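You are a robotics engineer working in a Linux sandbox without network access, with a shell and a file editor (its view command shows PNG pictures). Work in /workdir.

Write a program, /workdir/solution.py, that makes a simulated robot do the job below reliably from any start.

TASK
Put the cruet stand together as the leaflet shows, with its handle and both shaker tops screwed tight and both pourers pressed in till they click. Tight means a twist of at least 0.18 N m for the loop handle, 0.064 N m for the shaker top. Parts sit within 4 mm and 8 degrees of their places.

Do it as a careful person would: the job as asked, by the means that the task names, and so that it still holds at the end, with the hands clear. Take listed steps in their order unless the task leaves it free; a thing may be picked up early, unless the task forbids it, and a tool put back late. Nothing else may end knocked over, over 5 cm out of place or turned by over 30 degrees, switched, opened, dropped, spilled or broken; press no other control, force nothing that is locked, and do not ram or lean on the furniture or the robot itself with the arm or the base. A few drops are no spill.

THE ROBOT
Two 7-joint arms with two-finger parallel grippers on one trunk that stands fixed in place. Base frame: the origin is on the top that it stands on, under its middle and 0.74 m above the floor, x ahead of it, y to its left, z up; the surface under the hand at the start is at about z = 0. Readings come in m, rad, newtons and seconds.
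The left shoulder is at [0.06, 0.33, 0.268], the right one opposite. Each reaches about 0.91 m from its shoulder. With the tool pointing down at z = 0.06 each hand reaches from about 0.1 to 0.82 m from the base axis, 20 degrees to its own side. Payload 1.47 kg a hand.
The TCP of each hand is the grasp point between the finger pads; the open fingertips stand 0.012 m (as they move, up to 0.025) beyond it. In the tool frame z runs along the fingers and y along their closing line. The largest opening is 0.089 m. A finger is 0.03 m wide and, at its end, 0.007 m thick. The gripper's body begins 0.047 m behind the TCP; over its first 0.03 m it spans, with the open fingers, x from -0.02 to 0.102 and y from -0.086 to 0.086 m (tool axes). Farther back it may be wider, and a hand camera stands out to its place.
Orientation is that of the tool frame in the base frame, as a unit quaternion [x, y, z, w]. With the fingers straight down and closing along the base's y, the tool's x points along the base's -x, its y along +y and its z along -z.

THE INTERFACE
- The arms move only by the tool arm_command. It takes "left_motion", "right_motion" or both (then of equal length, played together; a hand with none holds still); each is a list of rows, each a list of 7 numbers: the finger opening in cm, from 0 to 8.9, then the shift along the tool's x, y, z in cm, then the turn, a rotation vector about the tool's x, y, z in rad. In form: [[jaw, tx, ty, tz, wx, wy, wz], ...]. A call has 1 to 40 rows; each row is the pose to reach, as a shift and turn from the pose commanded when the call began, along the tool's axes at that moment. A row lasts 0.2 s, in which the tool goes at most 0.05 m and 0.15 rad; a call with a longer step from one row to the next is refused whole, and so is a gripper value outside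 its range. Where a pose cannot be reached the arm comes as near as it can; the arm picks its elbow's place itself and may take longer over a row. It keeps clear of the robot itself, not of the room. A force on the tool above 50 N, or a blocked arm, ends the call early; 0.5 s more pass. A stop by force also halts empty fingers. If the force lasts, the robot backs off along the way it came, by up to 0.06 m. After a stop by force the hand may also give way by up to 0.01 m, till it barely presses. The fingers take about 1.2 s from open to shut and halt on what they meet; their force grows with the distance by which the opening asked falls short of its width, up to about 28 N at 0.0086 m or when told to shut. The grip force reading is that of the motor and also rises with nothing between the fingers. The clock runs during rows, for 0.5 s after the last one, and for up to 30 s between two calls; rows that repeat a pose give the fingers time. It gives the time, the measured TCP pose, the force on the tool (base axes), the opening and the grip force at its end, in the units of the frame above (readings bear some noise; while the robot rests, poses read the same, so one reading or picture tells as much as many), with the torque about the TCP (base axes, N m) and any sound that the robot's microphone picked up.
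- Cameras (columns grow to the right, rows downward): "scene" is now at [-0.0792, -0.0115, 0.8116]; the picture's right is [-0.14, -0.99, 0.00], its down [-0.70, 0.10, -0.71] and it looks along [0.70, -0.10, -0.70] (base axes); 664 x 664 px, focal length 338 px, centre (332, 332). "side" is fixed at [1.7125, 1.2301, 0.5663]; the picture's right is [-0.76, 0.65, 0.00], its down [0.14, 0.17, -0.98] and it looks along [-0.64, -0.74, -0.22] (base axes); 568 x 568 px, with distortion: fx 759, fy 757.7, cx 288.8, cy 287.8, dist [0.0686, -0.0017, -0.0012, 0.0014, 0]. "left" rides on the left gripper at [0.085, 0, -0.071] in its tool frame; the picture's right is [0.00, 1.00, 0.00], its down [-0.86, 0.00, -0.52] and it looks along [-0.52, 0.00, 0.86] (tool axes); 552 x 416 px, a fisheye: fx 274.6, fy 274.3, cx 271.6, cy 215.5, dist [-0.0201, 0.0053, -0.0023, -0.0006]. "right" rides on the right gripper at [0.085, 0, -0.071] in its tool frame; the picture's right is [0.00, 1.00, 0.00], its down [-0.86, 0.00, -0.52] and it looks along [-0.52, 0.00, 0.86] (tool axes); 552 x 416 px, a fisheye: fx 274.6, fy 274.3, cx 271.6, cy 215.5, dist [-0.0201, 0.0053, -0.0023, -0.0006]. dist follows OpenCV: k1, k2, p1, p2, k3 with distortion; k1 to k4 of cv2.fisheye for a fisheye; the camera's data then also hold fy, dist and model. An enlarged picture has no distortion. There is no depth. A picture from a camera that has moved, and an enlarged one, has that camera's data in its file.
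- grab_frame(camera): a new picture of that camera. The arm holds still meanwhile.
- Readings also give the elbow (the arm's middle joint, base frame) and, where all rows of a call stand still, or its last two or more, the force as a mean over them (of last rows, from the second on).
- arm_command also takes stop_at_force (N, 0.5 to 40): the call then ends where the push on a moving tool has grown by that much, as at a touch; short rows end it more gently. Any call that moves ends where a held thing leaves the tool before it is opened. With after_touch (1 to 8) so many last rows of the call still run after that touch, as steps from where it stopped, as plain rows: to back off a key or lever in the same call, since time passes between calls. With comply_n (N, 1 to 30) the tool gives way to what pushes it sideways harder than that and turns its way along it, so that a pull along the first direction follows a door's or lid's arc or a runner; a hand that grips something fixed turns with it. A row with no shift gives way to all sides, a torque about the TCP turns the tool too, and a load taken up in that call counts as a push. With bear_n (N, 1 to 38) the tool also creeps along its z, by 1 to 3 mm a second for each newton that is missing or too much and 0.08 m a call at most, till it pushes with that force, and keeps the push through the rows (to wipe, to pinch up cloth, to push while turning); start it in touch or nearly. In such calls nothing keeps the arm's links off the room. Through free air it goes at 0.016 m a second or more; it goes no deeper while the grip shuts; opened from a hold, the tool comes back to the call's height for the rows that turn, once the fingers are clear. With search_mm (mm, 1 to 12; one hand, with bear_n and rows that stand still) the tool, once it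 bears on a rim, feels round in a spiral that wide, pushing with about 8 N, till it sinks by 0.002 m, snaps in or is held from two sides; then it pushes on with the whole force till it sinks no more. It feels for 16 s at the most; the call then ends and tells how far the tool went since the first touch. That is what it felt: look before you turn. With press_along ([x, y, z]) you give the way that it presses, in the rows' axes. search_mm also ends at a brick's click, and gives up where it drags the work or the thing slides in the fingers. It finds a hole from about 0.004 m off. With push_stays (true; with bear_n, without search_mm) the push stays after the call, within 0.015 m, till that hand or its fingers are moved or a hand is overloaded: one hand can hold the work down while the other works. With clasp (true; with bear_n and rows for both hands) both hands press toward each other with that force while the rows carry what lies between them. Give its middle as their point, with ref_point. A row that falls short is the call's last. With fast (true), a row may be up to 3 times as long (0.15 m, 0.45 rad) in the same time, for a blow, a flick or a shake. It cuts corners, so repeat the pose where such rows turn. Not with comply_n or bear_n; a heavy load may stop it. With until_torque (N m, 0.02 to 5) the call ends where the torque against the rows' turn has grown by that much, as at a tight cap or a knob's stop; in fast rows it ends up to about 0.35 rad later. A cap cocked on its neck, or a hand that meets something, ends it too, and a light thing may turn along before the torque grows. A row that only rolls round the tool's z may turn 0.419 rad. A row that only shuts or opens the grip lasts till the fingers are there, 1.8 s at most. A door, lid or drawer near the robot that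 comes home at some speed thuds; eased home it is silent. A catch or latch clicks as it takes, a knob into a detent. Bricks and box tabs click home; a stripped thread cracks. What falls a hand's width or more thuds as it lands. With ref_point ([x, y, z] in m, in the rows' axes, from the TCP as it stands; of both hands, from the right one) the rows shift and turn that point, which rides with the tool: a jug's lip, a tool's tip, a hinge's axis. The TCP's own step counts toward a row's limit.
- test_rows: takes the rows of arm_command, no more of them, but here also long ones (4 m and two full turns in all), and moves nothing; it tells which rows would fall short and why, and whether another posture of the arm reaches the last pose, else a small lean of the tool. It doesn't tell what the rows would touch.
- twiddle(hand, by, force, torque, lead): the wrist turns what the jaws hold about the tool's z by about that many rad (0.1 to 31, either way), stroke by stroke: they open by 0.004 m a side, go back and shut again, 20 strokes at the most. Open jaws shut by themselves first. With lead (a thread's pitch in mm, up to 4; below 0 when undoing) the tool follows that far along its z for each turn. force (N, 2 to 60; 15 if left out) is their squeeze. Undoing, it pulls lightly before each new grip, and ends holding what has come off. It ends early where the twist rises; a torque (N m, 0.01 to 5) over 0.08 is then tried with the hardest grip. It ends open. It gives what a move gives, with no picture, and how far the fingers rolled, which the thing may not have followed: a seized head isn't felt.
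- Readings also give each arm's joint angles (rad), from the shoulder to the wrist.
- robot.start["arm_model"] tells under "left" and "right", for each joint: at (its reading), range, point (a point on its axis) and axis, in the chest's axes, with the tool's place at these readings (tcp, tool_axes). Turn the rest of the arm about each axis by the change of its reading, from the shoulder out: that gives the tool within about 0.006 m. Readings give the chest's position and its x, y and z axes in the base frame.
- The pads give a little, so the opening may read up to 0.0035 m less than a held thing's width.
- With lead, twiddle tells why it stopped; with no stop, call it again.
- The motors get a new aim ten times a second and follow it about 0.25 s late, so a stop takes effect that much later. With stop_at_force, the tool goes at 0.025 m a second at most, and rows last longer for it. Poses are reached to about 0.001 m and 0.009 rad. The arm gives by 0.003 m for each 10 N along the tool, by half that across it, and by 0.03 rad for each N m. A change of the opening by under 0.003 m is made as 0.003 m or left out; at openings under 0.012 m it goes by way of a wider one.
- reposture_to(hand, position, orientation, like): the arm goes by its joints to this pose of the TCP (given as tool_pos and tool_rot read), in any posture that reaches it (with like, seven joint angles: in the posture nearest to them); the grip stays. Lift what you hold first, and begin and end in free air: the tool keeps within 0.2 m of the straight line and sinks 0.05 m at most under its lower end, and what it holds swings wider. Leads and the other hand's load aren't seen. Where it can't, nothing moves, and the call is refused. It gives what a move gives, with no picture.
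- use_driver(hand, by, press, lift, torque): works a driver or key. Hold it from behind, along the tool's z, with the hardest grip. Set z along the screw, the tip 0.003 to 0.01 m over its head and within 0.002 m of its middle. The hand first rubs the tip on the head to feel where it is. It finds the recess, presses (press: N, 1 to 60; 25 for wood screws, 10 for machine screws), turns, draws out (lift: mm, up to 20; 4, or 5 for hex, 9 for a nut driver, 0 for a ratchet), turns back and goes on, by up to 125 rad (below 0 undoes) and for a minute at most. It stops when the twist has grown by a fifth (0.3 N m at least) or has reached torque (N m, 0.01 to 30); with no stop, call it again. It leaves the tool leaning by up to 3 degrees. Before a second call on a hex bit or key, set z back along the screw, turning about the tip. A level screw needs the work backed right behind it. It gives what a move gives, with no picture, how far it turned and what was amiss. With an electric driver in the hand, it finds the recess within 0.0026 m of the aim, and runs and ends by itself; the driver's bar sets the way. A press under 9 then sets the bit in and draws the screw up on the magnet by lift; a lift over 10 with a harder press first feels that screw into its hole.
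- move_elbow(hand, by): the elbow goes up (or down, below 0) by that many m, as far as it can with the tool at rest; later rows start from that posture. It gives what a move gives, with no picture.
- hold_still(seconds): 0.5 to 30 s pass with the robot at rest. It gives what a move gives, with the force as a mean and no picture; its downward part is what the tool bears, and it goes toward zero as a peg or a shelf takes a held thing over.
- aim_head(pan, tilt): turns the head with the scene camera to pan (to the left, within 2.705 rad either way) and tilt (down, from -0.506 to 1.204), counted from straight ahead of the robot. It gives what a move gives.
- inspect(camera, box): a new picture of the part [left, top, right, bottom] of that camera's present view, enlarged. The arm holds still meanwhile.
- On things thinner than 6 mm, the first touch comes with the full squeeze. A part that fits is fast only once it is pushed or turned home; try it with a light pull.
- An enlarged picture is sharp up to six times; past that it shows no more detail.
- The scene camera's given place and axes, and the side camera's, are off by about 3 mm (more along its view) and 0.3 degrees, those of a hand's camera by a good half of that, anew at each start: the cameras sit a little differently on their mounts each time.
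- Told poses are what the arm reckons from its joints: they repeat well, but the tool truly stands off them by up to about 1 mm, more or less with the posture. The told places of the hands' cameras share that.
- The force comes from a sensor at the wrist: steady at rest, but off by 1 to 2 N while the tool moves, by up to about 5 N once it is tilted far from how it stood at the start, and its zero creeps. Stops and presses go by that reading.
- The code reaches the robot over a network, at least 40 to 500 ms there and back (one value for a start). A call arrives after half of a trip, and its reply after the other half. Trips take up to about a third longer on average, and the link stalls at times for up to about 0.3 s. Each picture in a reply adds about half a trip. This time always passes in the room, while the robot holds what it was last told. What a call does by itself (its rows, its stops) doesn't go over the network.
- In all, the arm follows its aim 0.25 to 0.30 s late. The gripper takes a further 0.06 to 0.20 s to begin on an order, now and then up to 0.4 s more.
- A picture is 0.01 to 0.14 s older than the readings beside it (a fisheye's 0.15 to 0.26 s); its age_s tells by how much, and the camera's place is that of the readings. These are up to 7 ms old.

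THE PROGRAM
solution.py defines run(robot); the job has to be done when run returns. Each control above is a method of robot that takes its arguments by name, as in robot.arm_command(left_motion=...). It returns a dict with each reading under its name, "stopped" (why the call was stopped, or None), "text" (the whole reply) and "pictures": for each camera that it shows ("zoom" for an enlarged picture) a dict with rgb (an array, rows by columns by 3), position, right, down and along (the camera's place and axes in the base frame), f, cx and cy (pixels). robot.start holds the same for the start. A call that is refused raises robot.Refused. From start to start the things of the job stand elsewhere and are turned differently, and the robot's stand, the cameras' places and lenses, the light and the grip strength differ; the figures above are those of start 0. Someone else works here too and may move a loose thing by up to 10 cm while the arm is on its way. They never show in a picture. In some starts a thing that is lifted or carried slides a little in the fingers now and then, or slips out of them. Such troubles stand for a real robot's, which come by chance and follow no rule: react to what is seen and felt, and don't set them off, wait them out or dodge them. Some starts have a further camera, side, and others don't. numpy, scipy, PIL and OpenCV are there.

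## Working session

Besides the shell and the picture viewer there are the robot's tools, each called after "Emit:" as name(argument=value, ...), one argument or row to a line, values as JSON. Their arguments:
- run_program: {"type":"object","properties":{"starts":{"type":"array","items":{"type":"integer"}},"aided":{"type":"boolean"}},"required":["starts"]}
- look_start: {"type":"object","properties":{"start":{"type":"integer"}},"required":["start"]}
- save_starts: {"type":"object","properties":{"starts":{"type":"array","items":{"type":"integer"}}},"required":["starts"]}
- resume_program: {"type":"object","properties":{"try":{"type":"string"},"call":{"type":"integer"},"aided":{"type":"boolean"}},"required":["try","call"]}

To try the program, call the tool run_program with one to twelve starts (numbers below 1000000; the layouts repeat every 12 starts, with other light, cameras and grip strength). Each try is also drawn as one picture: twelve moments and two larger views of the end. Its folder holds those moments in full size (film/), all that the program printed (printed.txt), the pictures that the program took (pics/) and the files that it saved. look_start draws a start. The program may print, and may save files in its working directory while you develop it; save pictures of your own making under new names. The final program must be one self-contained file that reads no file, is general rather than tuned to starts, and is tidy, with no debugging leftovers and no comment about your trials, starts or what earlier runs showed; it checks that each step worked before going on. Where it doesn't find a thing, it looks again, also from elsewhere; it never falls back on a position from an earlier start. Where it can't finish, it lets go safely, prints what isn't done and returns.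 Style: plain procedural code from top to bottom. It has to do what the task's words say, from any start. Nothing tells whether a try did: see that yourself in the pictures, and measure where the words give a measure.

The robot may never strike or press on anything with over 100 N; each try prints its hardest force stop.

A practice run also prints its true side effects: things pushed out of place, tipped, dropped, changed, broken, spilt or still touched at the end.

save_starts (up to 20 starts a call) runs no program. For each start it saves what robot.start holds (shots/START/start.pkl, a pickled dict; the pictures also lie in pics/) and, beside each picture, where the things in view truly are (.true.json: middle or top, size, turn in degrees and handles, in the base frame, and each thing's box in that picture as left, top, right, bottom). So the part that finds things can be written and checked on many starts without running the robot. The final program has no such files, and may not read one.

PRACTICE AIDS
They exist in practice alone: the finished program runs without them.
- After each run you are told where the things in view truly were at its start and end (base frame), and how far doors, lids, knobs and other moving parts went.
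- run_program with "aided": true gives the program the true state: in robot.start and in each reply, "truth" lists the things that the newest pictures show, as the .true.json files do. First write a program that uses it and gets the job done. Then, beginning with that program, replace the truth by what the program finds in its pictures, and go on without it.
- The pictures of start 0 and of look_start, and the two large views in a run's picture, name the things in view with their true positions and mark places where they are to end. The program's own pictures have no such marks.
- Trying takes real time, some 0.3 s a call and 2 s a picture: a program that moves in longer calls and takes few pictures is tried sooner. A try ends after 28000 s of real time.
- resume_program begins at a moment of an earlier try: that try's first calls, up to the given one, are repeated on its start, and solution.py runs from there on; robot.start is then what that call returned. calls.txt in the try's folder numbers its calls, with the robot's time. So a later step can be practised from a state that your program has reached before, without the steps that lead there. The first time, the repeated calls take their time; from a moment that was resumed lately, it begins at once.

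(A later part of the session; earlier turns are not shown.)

View /tmp/m.png

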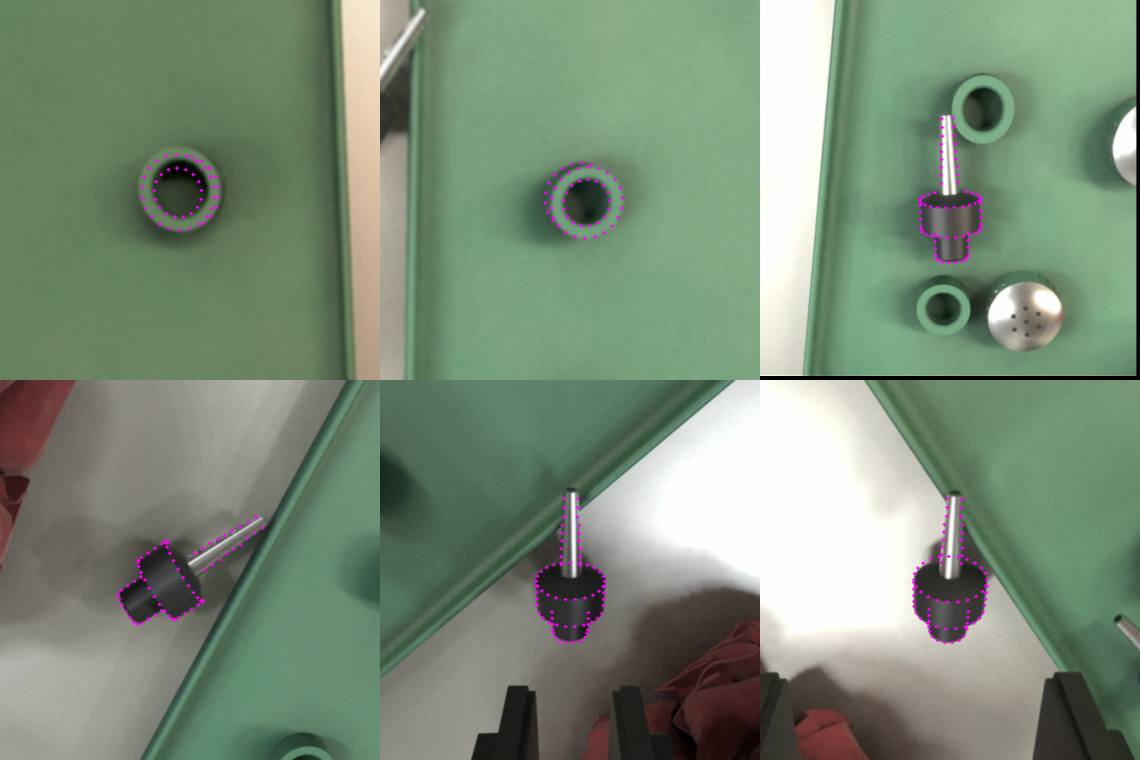

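```bash
cd /workdir; ls; ls dev dev/p; wc -l dev/p/*
```

```text
__pycache__
dev
pics
runs
shots
solution.py
start0
dev:
acc.py
armchk.py
armfit.py
brief.sh
build.sh
cal.pkl
cal.py
dv.py
exp_arm.py
exp_arm2.py
geo.py
kin.py
leaf.pkl
lib0.py
lib1.py
log.sh
mem.py
mkresume.py
mont.py
off.py
old
old2
old3
old4
old5
old6
p
replay.py
sub.py
vis.py

dev/p:
1_head.py
2_arm.py
3_move.py
4_see.py
5_find.py
6_task.py
7_run.py
8_dev.py
9_exp.py
9_resume.py
  144 dev/p/1_head.py
  199 dev/p/2_arm.py
  187 dev/p/3_move.py
  205 dev/p/4_see.py
  242 dev/p/5_find.py
  532 dev/p/6_task.py
   40 dev/p/7_run.py
   97 dev/p/8_dev.py
    9 dev/p/9_exp.py
    9 dev/p/9_resume.py
 1664 total
```

```bash
cd /workdir; cat dev/p/1_head* dev/p/2_arm* dev/p/3_move*
```

```text
"""Puts the cruet stand together in the leaflet's order.

Lengths are in mm and angles in degrees, in the robot's base frame. A hand's pose
is [x, y, z, yaw, pitch]: with pitch > 0 the wrist leans toward the azimuth yaw,
and the hand's camera is on the far side of the fingers. A thing's pose is
[x, y, z, yaw, tilt] of the middle of its foot; its axis leans by tilt toward yaw.
"""
import cv2
import numpy as np
from scipy.spatial import cKDTree
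from scipy.spatial.transform import Rotation

HANDS = ('left', 'right')
PARTS = ('dish', 'carrier', 'oil', 'vinegar', 'holder', 'salt', 'pepper', 'handle',
         'top 1', 'top 2', 'pourer 1', 'pourer 2')
SHAPE = {'oil': 'cruet', 'vinegar': 'cruet', 'salt': 'shaker', 'pepper': 'shaker'}
TRAY_FLOOR, TRAY_RIM, DISH_FLOOR = 4.0, 18.0, 6.0
TRAY_HALF = np.array([162.5, 132.5])

# Outlines of the round things, as (radius, height) from the foot up.
PROFILE = {
    'dish': [(82, 0), (82, 12)],
    'cruet': [(21, 0), (21, 68), (10.5, 96), (10.5, 110)],
    'shaker': [(16, 0), (16, 50), (12, 50), (12, 61)],
    'holder': [(14, 0), (14, 52), (11, 52), (11, 68)],
    'top': [(16, 0), (16, 13.5), (10, 17), (3, 18)],
    'pourer': [(6.8, 0), (7, 12), (12, 12), (12, 24), (4, 27), (2.3, 54)],
    'handle': [(8, 0), (8, 48)],
    'socket': [(11.5, 0), (11.5, 12)],
}
# The carrier's rings, as (x, y, outer radius) from its sleeve.
RINGS = {'holder': (0, -51.2, 18), 'salt': (-47.2, -26.2, 20), 'pepper': (47.2, -26.2, 20),
         'oil': (-36.3, 29.9, 25), 'vinegar': (36.3, 29.9, 25)}
# What each part sits on, how far over that thing's foot it is set, and how far it sinks past the rim to get there.
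SEATS = {'carrier': ('dish', 6, 82), 'handle': ('dish', 78, 10), **dict.fromkeys(RINGS, ('dish', 6, 33)),
         'top 1': ('salt', 56, 5), 'top 2': ('pepper', 56, 5), 'pourer 1': ('vinegar', 99, 11), 'pourer 2': ('oil', 99, 11)}

state = {}  # the robot, its last reply, and what each hand holds and was last told
things = {}  # name -> pose, as last seen
fitted = []  # the parts that sit on the dish


def shape(name):
    """The kind of body that a name such as 'salt' or 'top 2' stands for."""
    word = name.split()[0]
    return SHAPE.get(word, word)


def turn(yaw, tilt):
    """Rotation matrices: tilt about y, then yaw about z."""
    yaw, tilt = np.broadcast_arrays(np.radians(yaw), np.radians(tilt))
    c, s, up, out = np.cos(yaw), np.sin(yaw), np.cos(tilt), np.sin(tilt)
    return np.stack([c * up, -s, c * out, s * up, c, s * out, -out, 0 * c, up], -1).reshape(c.shape + (3, 3))


def tool_axes(pose):
    pose = np.asarray(pose, float)
    return turn(pose[..., 3], pose[..., 4] + 180)


def heading(yaw):
    a = np.radians(yaw)
    return np.stack([np.cos(a), np.sin(a), 0 * a], -1)


def wrap(angle, period=360):
    return (angle + period / 2) % period - period / 2


def raised(pose, by):
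    return np.asarray(pose, float) + [0, 0, by, 0, 0]


def line(a, b, step):
    """Points from a to b, both included, no farther apart than step."""
    a, b = np.asarray(a, float), np.asarray(b, float)
    return np.linspace(a, b, int(np.ceil(np.linalg.norm(b - a) / step)) + 1)


def grid(*ranges):
    """Every mix of these values, as rows."""
    return np.stack(np.meshgrid(*ranges, indexing='ij'), -1).reshape(-1, len(ranges)).astype(float)


def circle(radius, z, x=0.0, y=0.0, step=4.0):
    count = max(6, int(2 * np.pi * radius / step))
    return heading(np.arange(count) * 360 / count) * radius + [x, y, z]


def frame(half, z):
    """The corners of a rectangle, with the first one once more at the end."""
    return np.array([[x * half[0], y * half[1], z] for x, y in ((-1, -1), (1, -1), (1, 1), (-1, 1), (-1, -1))], float)


def skin(name):
    """Points on a thing's surface, in its own frame."""
    kind = shape(name)
    outline = PROFILE.get(kind, [])
    parts = [circle(r, z) for a, b in zip(outline, outline[1:]) for r, z in line(a, b, 6)]
    if kind == 'dish':
        parts += [circle(5, z) for z in range(10, 89, 6)]
    if kind == 'carrier':
        parts += [circle(12, z) for z in range(2, 69, 6)]
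        parts += [circle(r, z, x, y) for x, y, r in RINGS.values() for z in (0, 33)]
    if kind == 'handle':
        parts += [circle(r, x)[:, ::-1] + [0, 0, 71.5] for r, x in ((24.5, 0), (21, -4), (21, 4))]
    if kind == 'tray':
        rims = frame(TRAY_HALF, TRAY_RIM), frame(TRAY_HALF - 5, TRAY_RIM)
        parts += [line(a, b, 4) for corners in rims for a, b in zip(corners, corners[1:])]
    if kind == 'leaflet':
        parts += [line((97, y, 0), (-53, y, 265), 12) for y in range(-210, 211, 12)]
    return np.vstack(parts)


def placed(points, pose):
    return points @ turn(pose[3], pose[4]).T + pose[:3]


def seat_pose(name):
    base, height, _ = SEATS[name]
    x, y, _ = RINGS.get(name, (0, 0, 0))
    return np.array([*placed(np.array([x, y, height]), things[base]), things[base][3] + 110 * (name == 'handle'), 0])


def seated(name):
    return name in SEATS and things[name][4] < 5 and np.linalg.norm(things[name][:3] - seat_pose(name)[:3]) < 9


def obstacles(*but):
    clouds = [placed(skin(n), p) for n, p in things.items() if n not in but]
    return np.vstack([np.zeros((1, 3)), state['cloth'], *clouds])


def floor(places):
    """The height of what lies flat at these places: the table, a tray or the dish."""
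    places = np.asarray(places, float)[..., :2]
    height = np.zeros(places.shape[:-1])
    for name, pose in things.items():
        local = (places - pose[:2]) @ turn(pose[3], 0)[:2, :2]
        if shape(name) == 'tray':
            height = np.where((np.abs(local) < TRAY_HALF).all(-1), TRAY_FLOOR, height)
        if name == 'dish':
            height = np.where(np.linalg.norm(local, axis=-1) < 80, DISH_FLOOR, height)
    return height


# ---------------------------------------------------------------- arms

def call(control, **args):
    reply = getattr(state['robot'], control)(**args)
    if 'left_tool_pos' in reply:
        state['reply'] = reply
    state['snapped'] |= 'heard: snap' in reply['text']
    return reply


def reading(hand, what):
    return np.array(state['reply'][f'{hand}_{what}'], float)


def measured(hand):
    """The TCP's place and the tool's axes as they read now."""
    return reading(hand, 'tool_pos') * 1000, Rotation.from_quat(reading(hand, 'tool_rot')).as_matrix()


def width(hand):
    return reading(hand, 'gripper_width') * 1000


def camera_axes(picture):
    return np.array([picture[axis] for axis in ('right', 'down', 'along')]).T


def shoulder(hand):
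    return state['model'][hand]['points'][0]


def middle_yaw(hand, place):
    """The yaw at which the last joint is in the middle of its range."""
    d = np.asarray(place, float)[..., :2] - shoulder(hand)[:2]
    return np.degrees(np.arctan2(d[..., 1], d[..., 0])) + (180 if hand == 'left' else -180)


def within_wrist(hand, poses):
    """The same poses, with their yaw counted as the wrist can take it."""
    poses = np.array(poses, float)
    middle = middle_yaw(hand, poses)
    poses[..., 3] = middle + wrap(poses[..., 3] - middle)
    return poses


def actual(hand):
    """The hand's pose as it reads now."""
    place, axes = measured(hand)
    yaw = np.degrees(np.arctan2(-axes[0, 1], axes[1, 1]))
    near = state['pose'][hand][3]
    pitch = np.degrees(np.arctan2(axes[2, 0], -axes[2, 2]))
    return np.array([*place, near + wrap(yaw - near), pitch])


def begin(robot):
    things.clear()
    fitted.clear()
    state.update(robot=robot, reply=robot.start, model={}, lens={}, pose={}, aim={}, jaw={}, held={},
                 failed=[], doubts=[], loose=None, turned=0.0, sunk=0.0,
                 cloth=np.zeros((0, 3)), snapped=False)
    chest = np.array(robot.start['chest position']) * 1000
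    chest_axes = np.array(robot.start['chest axes']).T
    for hand in HANDS:
        arm = robot.start['arm_model'][hand]
        axes = np.array(arm['axis']) @ chest_axes.T
        state['model'][hand] = dict(
            at=np.array(arm['at']), limits=np.array(arm['range']).T,
            points=np.array(arm['point']) * 1000 @ chest_axes.T + chest,
            axes=axes / np.linalg.norm(axes, axis=1, keepdims=True),
            tcp=chest_axes @ arm['tcp'] * 1000 + chest,
            tool=Rotation.from_matrix(chest_axes @ np.array(arm['tool_axes']).T).as_matrix())
        roll = np.degrees(reading(hand, 'joint angles')[6]) * (1 if hand == 'left' else -1)
        state['pose'][hand] = np.array([0, 0, 0, middle_yaw(hand, measured(hand)[0]) + roll, 0])
        state['pose'][hand] = actual(hand)
        state['aim'][hand] = tcp, tool = measured(hand)
        state['jaw'][hand] = min(89.0, width(hand))
        state['held'][hand] = None
        picture = robot.start['pictures'][hand]
        state['lens'][hand] = dict(
            eye=(1000 * np.array(picture['position']) - tcp) @ tool, axes=tool.T @ camera_axes(picture), f=picture['f'],
            centre=np.array([picture['cx'], picture['cy']]), size=np.array(picture['rgb'].shape[1::-1]))


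def forward(hand, joints):
    """For rows of joint angles: the TCP, the tool's axes, and each joint's point and axis."""
    arm = state['model'][hand]
    spin, shift = np.tile(np.eye(3), (len(joints), 1, 1)), np.zeros((len(joints), 3))
    points, axes = [], []
    for j, angle in enumerate((joints - arm['at']).T[..., None, None]):
        points.append(spin @ arm['points'][j] + shift)
        axes.append(spin @ arm['axes'][j])
        skew = np.cross(np.eye(3), arm['axes'][j])
        spin = spin @ (np.eye(3) + np.sin(angle) * skew + (1 - np.cos(angle)) * skew @ skew)
        shift = points[j] - spin @ arm['points'][j]
    return spin @ arm['tcp'] + shift, spin @ arm['tool'], np.stack(points, 1), np.stack(axes, 1)


def follow(hand, joints, poses, rounds):
    """The joint angles that take the arm on to these poses by the least motion, and how far it falls short."""
    low, high = state['model'][hand]['limits']
    wanted = tool_axes(poses)
    for left in range(rounds, -1, -1):
        tcp, tool, points, axes = forward(hand, joints)
        miss = np.hstack([poses[:, :3] - tcp, 300 * Rotation.from_matrix(wanted @ tool.transpose(0, 2, 1)).as_rotvec()])
        if left:
            gain = np.concatenate([np.cross(axes, tcp[:, None] - points), 300 * axes], 2)
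            step = (gain @ np.linalg.solve(gain.transpose(0, 2, 1) @ gain + 100 * np.eye(6), miss[..., None]))[..., 0]
            step /= np.maximum(1, np.abs(step).max(1, keepdims=True) / 0.4)
            joints = np.clip(joints + step, low + 0.1, high - 0.1)
    return joints, np.linalg.norm(miss, axis=1)


def postures(hand, poses, swivel=0):
    """Elbow-up joint angles for these poses, and whether each pose is reached with room to spare.

    With a swivel, in rad, the shoulder faces farther inward and the upper arm rolls outward.
    """
    poses = np.atleast_2d(poses)
    side = 1 if hand == 'left' else -1
    middle = middle_yaw(hand, poses)
    joints = np.tile([0, 0.1, 0, 1.8, 0, 1.2, 0], (len(poses), 1))
    joints[:, 0] = swivel - side * np.radians(wrap(middle - 180))
    joints[:, 2] = -swivel
    joints[:, 6] = side * np.radians(np.clip(poses[:, 3] - middle, -150, 150))
    for share in (0, 0.35, 0.7):
        joints, _ = follow(hand, joints, poses * [1, 1, 1, 1, share], 3)
    joints, short = follow(hand, joints, poses, 6)
    return joints, (short < 0.5) & (np.abs(joints[:, 3] - 1.85) < 1) & (joints[:, 5] > 0.25) & (np.abs(joints[:, 6]) < 2.7)


def arm_room(hand, joints):
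    """The gap between the arm and the leaflet. The upper arm bulges to the inner side, next to the shoulder."""
    if 'leaflet' not in things:
        return np.full(len(joints), 100.0)
    _, _, points, axes = forward(hand, joints)
    upper = axes[:, 2] * np.sign(((points[:, 3] - points[:, 1]) * axes[:, 2]).sum(1, keepdims=True))
    facing = heading(np.degrees(joints[:, 0]) * (-1 if hand == 'left' else 1))
    inward = np.cross(facing, [0, 0, 1 if hand == 'left' else -1])
    balls = [points[:, 1] + a * upper + max(0, 69 - 0.38 * a) * inward for a in range(5, 240, 26)]
    balls += list(np.linspace(points[:, 3], points[:, 5], 8))
    return cKDTree(placed(skin('leaflet'), things['leaflet'])).query(np.array(balls))[0].min(0) - 70


def hand_boxes(opening):
    """Boxes round the gripper, as rows of x, |y| and height over the TCP, each from and to."""
    o = opening / 2
    t = 55 - np.sqrt(55 ** 2 - (o - 8.5) ** 2)
    return np.array([
        (-15, 15, o, o + 8, t - 24.5, t - 16), (-16, 16, o, o + 15, t - 16, t + 14),
        (-13, 13, 0, o + 27, t + 14, t + 25), (-13, 13, 0, 0.8 * o + 43, t + 25, 40),
        (-13, 13, 0, 0.67 * o + 57, 40, 78), (-28, 30, 0, 52, 47, 80), (-38, 38, 0, 52, 80, 150),
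        (-56, -33, 0, 17, 81, 118), (72, 107, 0, 25, 64, 100), (37, 92, 0, 20, 88, 130),
        (-45, 45, 0, 45, 150, 290)])


def hand_skin(boxes, step):
    """Points in and on these boxes of the gripper, in the tool's frame."""
    half = np.vstack([grid(*[line([a], [b], step)[:, 0] for a, b in box.reshape(3, 2)]) for box in boxes])
    return np.vstack([half * [1, 1, -1], half * [1, -1, -1]])


def load(hand):
    """Points on what the hand holds, in the tool's frame."""
    held = state['held'][hand]
    return skin(held['name']) @ held['axes'].T + held['foot'] if held else np.zeros((0, 3))


def room(poses, opening, points):
    """The gap between the gripper at each pose and the nearest of the points, or the floor under its body."""
    poses = np.atleast_2d(poses)
    boxes = hand_boxes(opening)
    gaps = []
    for pose in poses:
        axes = tool_axes(pose)
        local = (points - pose[:3]) @ axes * [1, 1, -1]
        local[:, 1] = np.abs(local[:, 1])
        local = local[(np.abs(local - [25, 0, 130]) < [125, 130, 200]).all(1)][:, None]
        outside = np.maximum(np.maximum(boxes[:, 0::2] - local, local - boxes[:, 1::2]), 0)
        low = pose[2] + np.minimum(boxes[5:, 0] * axes[2, 0], boxes[5:, 1] * axes[2, 0]) - boxes[5:, 4] * axes[2, 2]
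        gaps.append(min(np.sqrt((outside ** 2).sum(-1).min(initial=40 ** 2)), low.min() - TRAY_FLOOR))
    return np.array(gaps)


def merit(hand, poses, opening, points, lift=112):
    """The least gap on the way straight down to each pose; -100 where the arm does not reach, next to none where it has failed."""
    poses = np.atleast_2d(poses)
    gaps = np.full(len(poses), 40.0)
    swivels = np.clip(np.abs(poses[:, 1]) / 400 - 0.2, 0, 0.9)  # out at its side, the arm can turn away from the leaflet
    for height in (0, max(lift - 14, 30)):
        good = postures(hand, raised(poses, height))[1]
        gaps = np.minimum(gaps, np.where(good, arm_room(hand, postures(hand, raised(poses, height), swivels)[0]), -100))
    for failed in state['failed']:
        gaps = np.where((np.abs(poses - failed)[:, [0, 1, 3, 4]] < [12, 12, 25, 25]).all(1), np.minimum(gaps, 0.6), gaps)
    for height in np.arange(0, lift + 1, 14):
        good = gaps > 0
        gaps[good] = np.minimum(gaps[good], room(raised(poses[good], height), opening, points))
    return gaps


# ---------------------------------------------------------------- moves

def send(hand, poses, **options):
    """Plays the poses as one call, and keeps track of the pose that the arm has been told."""
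    poses = np.atleast_2d(poses)
    place, axes = state['aim'][hand]
    turns = Rotation.from_matrix(axes.T @ tool_axes(poses)).as_rotvec()
    rows = np.hstack([np.full((len(poses), 1), state['jaw'][hand] / 10), (poses[:, :3] - place) @ axes / 10, turns])
    stopped = call('arm_command', **{f'{hand}_motion': rows.tolist()}, **options)['stopped']
    state['pose'][hand] = poses[-1]
    state['aim'][hand] = poses[-1, :3], tool_axes(poses[-1])
    if stopped:
        state['pose'][hand] = poses[len(poses) // 2]
        state['pose'][hand] = actual(hand)
        state['aim'][hand] = measured(hand)
    if state['held'][hand] and state['jaw'][hand] == 0 and width(hand) < 1:
        raise RuntimeError(f'the {state["held"][hand]["name"]} has slipped out of the fingers')
    return stopped


def move(hand, goal, step=35, swing=8, **options):
    """Goes to the goal, or along a list of them, by at most step mm and swing degrees a row.

    Returns why it stopped, if it did.
    """
    corners = np.vstack([state['pose'][hand], goal])
    spans = np.diff(corners, axis=0)
    rows = np.maximum(np.linalg.norm(spans[:, :3], axis=1) / step, np.linalg.norm(spans[:, 3:], axis=1) / swing)
    rows = np.cumsum(np.append(0, rows + 1e-9))
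    ticks = np.linspace(0, rows[-1], int(np.ceil(rows[-1])) + 1)[1:]
    poses = np.column_stack([np.interp(ticks, rows, column) for column in corners.T])
    while len(poses):
        count = min(39, 1 + np.argmax(np.append(np.abs(poses[1:, 3] - state['pose'][hand][3]) > 185, True)))
        stopped = send(hand, np.vstack([poses[:count], poses[count - 1]]), **options)
        if stopped:
            return stopped
        poses = poses[count:]
    return None


def glide(hand, goal, step=35, swing=8):
    """A move through free air. Where the hand ends tells how far off the told pose has crept."""
    stopped = move(hand, goal, step, swing)
    place, axes = measured(hand)
    aim_place, aim_axes = state['aim'][hand]
    off = np.linalg.norm(place - aim_place)
    share = 1 if off > 1.5 else 0.3
    twist = Rotation.from_matrix(axes @ aim_axes.T).as_rotvec()
    state['aim'][hand] = aim_place + share * (place - aim_place), Rotation.from_rotvec(share * twist).as_matrix() @ aim_axes
    if stopped or off > 25:
        state['pose'][hand] = actual(hand)
        raise RuntimeError(f'the {hand} hand did not get where it should: {stopped or "it fell short"}')
    if off > 1.5:
        move(hand, state['pose'][hand])


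def set_jaws(hand, opening):
    """Opens or shuts the fingers; returns the opening that they reach."""
    state['jaw'][hand] = opening
    call('arm_command', **{f'{hand}_motion': [[opening / 10, 0, 0, 0, 0, 0, 0]] * 2})
    return width(hand)


def push(hand, force, rest):
    """Presses till the force on the tool reads about that much more than at rest."""
    for _ in range(5):
        lack = force - (reading(hand, 'ft_force') - rest)
        if abs(lack[2]) < 1.2 and np.abs(lack[:2]).max() < 2:
            break
        move(hand, state['pose'][hand] - [*np.clip(lack * [0.25, 0.25, 0.65], -9, 9), 0, 0], step=4)


def routes(hand, start, goal):
    """Level ways from start to goal: straight or bent, with the hand turning early, late or all along."""
    t = np.linspace(0, 1, 48)[:, None]
    early, late = np.minimum(2 * t, 1), np.maximum(2 * t - 1, 0)
    across = np.cross([0, 0, 1], goal[:3] - start[:3])[:2] / max(np.linalg.norm(goal[:2] - start[:2]), 1)
    half = (start[:2] + goal[:2]) / 2
    hub = (shoulder(hand) - 480 * heading(middle_yaw(hand, half)))[:2]
    ways = []
    for bend in [half + side * across for side in (0, 50, -50, 110, -110)] + [hub]:
        for share in (t, early, late, np.clip(3 * t - 1, 0, 1)):
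            way = start + share * (goal - start)
            way[:, :2] = start[:2] + early * (bend - start[:2]) + late * (goal[:2] - bend)
            ways.append(way)
            if not state['held'][hand] or start[4] * goal[4] < -100:
                ways.append(np.hstack([way[:, :4], start[4] * np.maximum(1 - 3 * t, 0) + goal[4] * np.maximum(3 * t - 2, 0)]))
    return np.array(ways)


def clear_heights(hand, ways):
    """How high the hand has to be along each way, for itself and its load to pass over everything."""
    held = state['held'][hand]
    other = HANDS[hand == 'left']
    points = np.vstack([obstacles(held and held['name']), placed(circle(60, 500), [*state['pose'][other][:3], 0, 0])])
    corner, cell = np.array([-200, -1100]), 4
    heights = np.full((350, 550), DISH_FLOOR, np.float32)
    np.maximum.at(heights, tuple(((points[:, :2] - corner) // cell).astype(int).T), points[:, 2])
    heights = cv2.dilate(heights, cv2.getStructuringElement(cv2.MORPH_ELLIPSE, (7, 7)))
    body = np.vstack([hand_skin(hand_boxes(max(state['jaw'][hand], width(hand))), 20), load(hand)[::3]])
    needs = []
    for way in ways:
        swept = body @ tool_axes(way).transpose(0, 2, 1)
        cells = np.clip((swept[..., :2] + way[:, None, :2] - corner) // cell, 0, np.array(heights.shape) - 1).astype(int)
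        needs.append((heights[cells[..., 0], cells[..., 1]] - swept[..., 2]).max(1) + 18)
    return np.array(needs)


def plan_way(hand, goal):
    """The lowest way to the goal that clears everything, and by how much the arm fails on it."""
    start = state['pose'][hand]
    ways = routes(hand, start, goal)
    lengths = np.linalg.norm(np.diff(ways[..., :2], axis=1), axis=2).sum(1)
    # A load is carried low. Each way is also tried high up, where the wrist is bent more and does not flip.
    levels = np.append(np.minimum(0 if state['held'][hand] else 170, lengths), np.full(len(ways), 250))
    ways, needs, lengths = [np.concatenate([rows, rows]) for rows in (ways, clear_heights(hand, ways), lengths)]
    count = ways.shape[1]
    needs[:, count // 4:-count // 4] = np.maximum(needs[:, count // 4:-count // 4], levels[:, None])
    needs[:, 0], needs[:, -1] = np.maximum(needs[:, 0], start[2]), np.maximum(needs[:, -1], goal[2])
    ramps = np.maximum(np.abs(np.arange(count)[:, None] - np.arange(count)) - 1, 0) * 12
    needs = (needs[:, None] - ramps).max(2)
    ways[..., 2] = np.minimum(np.maximum.accumulate(needs, 1), np.maximum.accumulate(needs[:, ::-1], 1)[:, ::-1])
    ways = np.concatenate([np.linspace(start, ways[:, 0], 4, axis=1), ways, np.linspace(ways[:, -1], goal, 4, axis=1)], 1)
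    joints = [np.tile(reading(hand, 'joint angles'), (len(ways), 1))]
    faults = np.zeros(len(ways))
    for poses in ways.transpose(1, 0, 2):
        angles, short = follow(hand, joints[-1], poses, 2)
        faults = np.max([faults, short - 2, 50 * (np.abs(angles - joints[-1]).max(1) - 0.6)], 0)
        joints.append(angles)
    joints = np.array(joints)
    gaps = arm_room(hand, joints.reshape(-1, 7)).reshape(joints.shape[:2])
    faults = np.maximum(faults, np.minimum(gaps[0], 0) - gaps.min(0))
    strain = 60 * np.maximum(0.9 - joints[..., 3].min(0), 0) + 3 * np.maximum(12 - gaps.min(0), 0)
    strain += 60 * np.maximum(np.abs(joints[-1, :, 2]) - 0.4, 0) + 800 * np.maximum(0.3 - joints[..., 5].min(0), 0)
    best = np.argmin(ways[..., 2].mean(1) + lengths / 10 + strain + 50 * faults)
    return ways[best], faults[best]


def set_elbow(hand, goal):
    """Lifts the hand and sets the arm's posture anew, if that has wandered or would do badly on the way to the goal."""
    pose = raised(state['pose'][hand], max(0, 260 - state['pose'][hand][2]))
    swivels = np.arange(0, 1.3, 0.3)
    starts, good = postures(hand, np.tile(pose, (len(swivels), 1)), swivels)
    joints = np.vstack([reading(hand, 'joint angles'), starts])
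    wandered, flipped = np.abs(joints[0] - joints[1])[[2, 4]] > [0.3, 1.5]
    gaps = 12
    for passed in line(pose, goal, 15):
        joints, short = follow(hand, joints, np.tile(passed, (len(joints), 1)), 3)
        gaps = np.minimum(gaps, np.minimum(arm_room(hand, joints), 12) - short)
    keep = 8 if state['held'][hand] else 2 - 5 * wandered - 50 * flipped
    choice = np.argmax(gaps + [keep, *np.where(good, -swivels, -100)])
    if choice:
        glide(hand, pose)
        reply = call('reposture_to', hand=hand, position=(pose[:3] / 1000).tolist(), like=starts[choice - 1].tolist(),
                     orientation=Rotation.from_matrix(tool_axes(pose)).as_quat().tolist())
        state['aim'][hand] = measured(hand) if reply['stopped'] else (pose[:3], tool_axes(pose))


def travel(hand, goal):
    """Takes the hand over everything to the goal."""
    goal = np.asarray(goal, float)
    if np.abs(goal - state['pose'][hand]).max() < 12:
        return glide(hand, goal)
    set_elbow(hand, goal)
    way, fault = plan_way(hand, goal)
    if fault > 6:
        state['failed'].append(goal)
        raise RuntimeError(f'the {hand} hand has no way to where it should go')
    glide(hand, way, 25 if state['held'][hand] else 45)


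def station(hand, y):
    """A pose high over the table, from which the hand's camera looks down on it."""
    side = 1 if hand == 'left' else -1
    return np.array([470, y * side, 340, 180 * side, 15.0])


def park(hand):
    if np.abs(state['pose'][hand] - station(hand, 480)).max() > 5:
        travel(hand, station(hand, 480))


def use(hand):
    """Gets the other hand out of the way."""
    park(HANDS[hand == 'left'])
```

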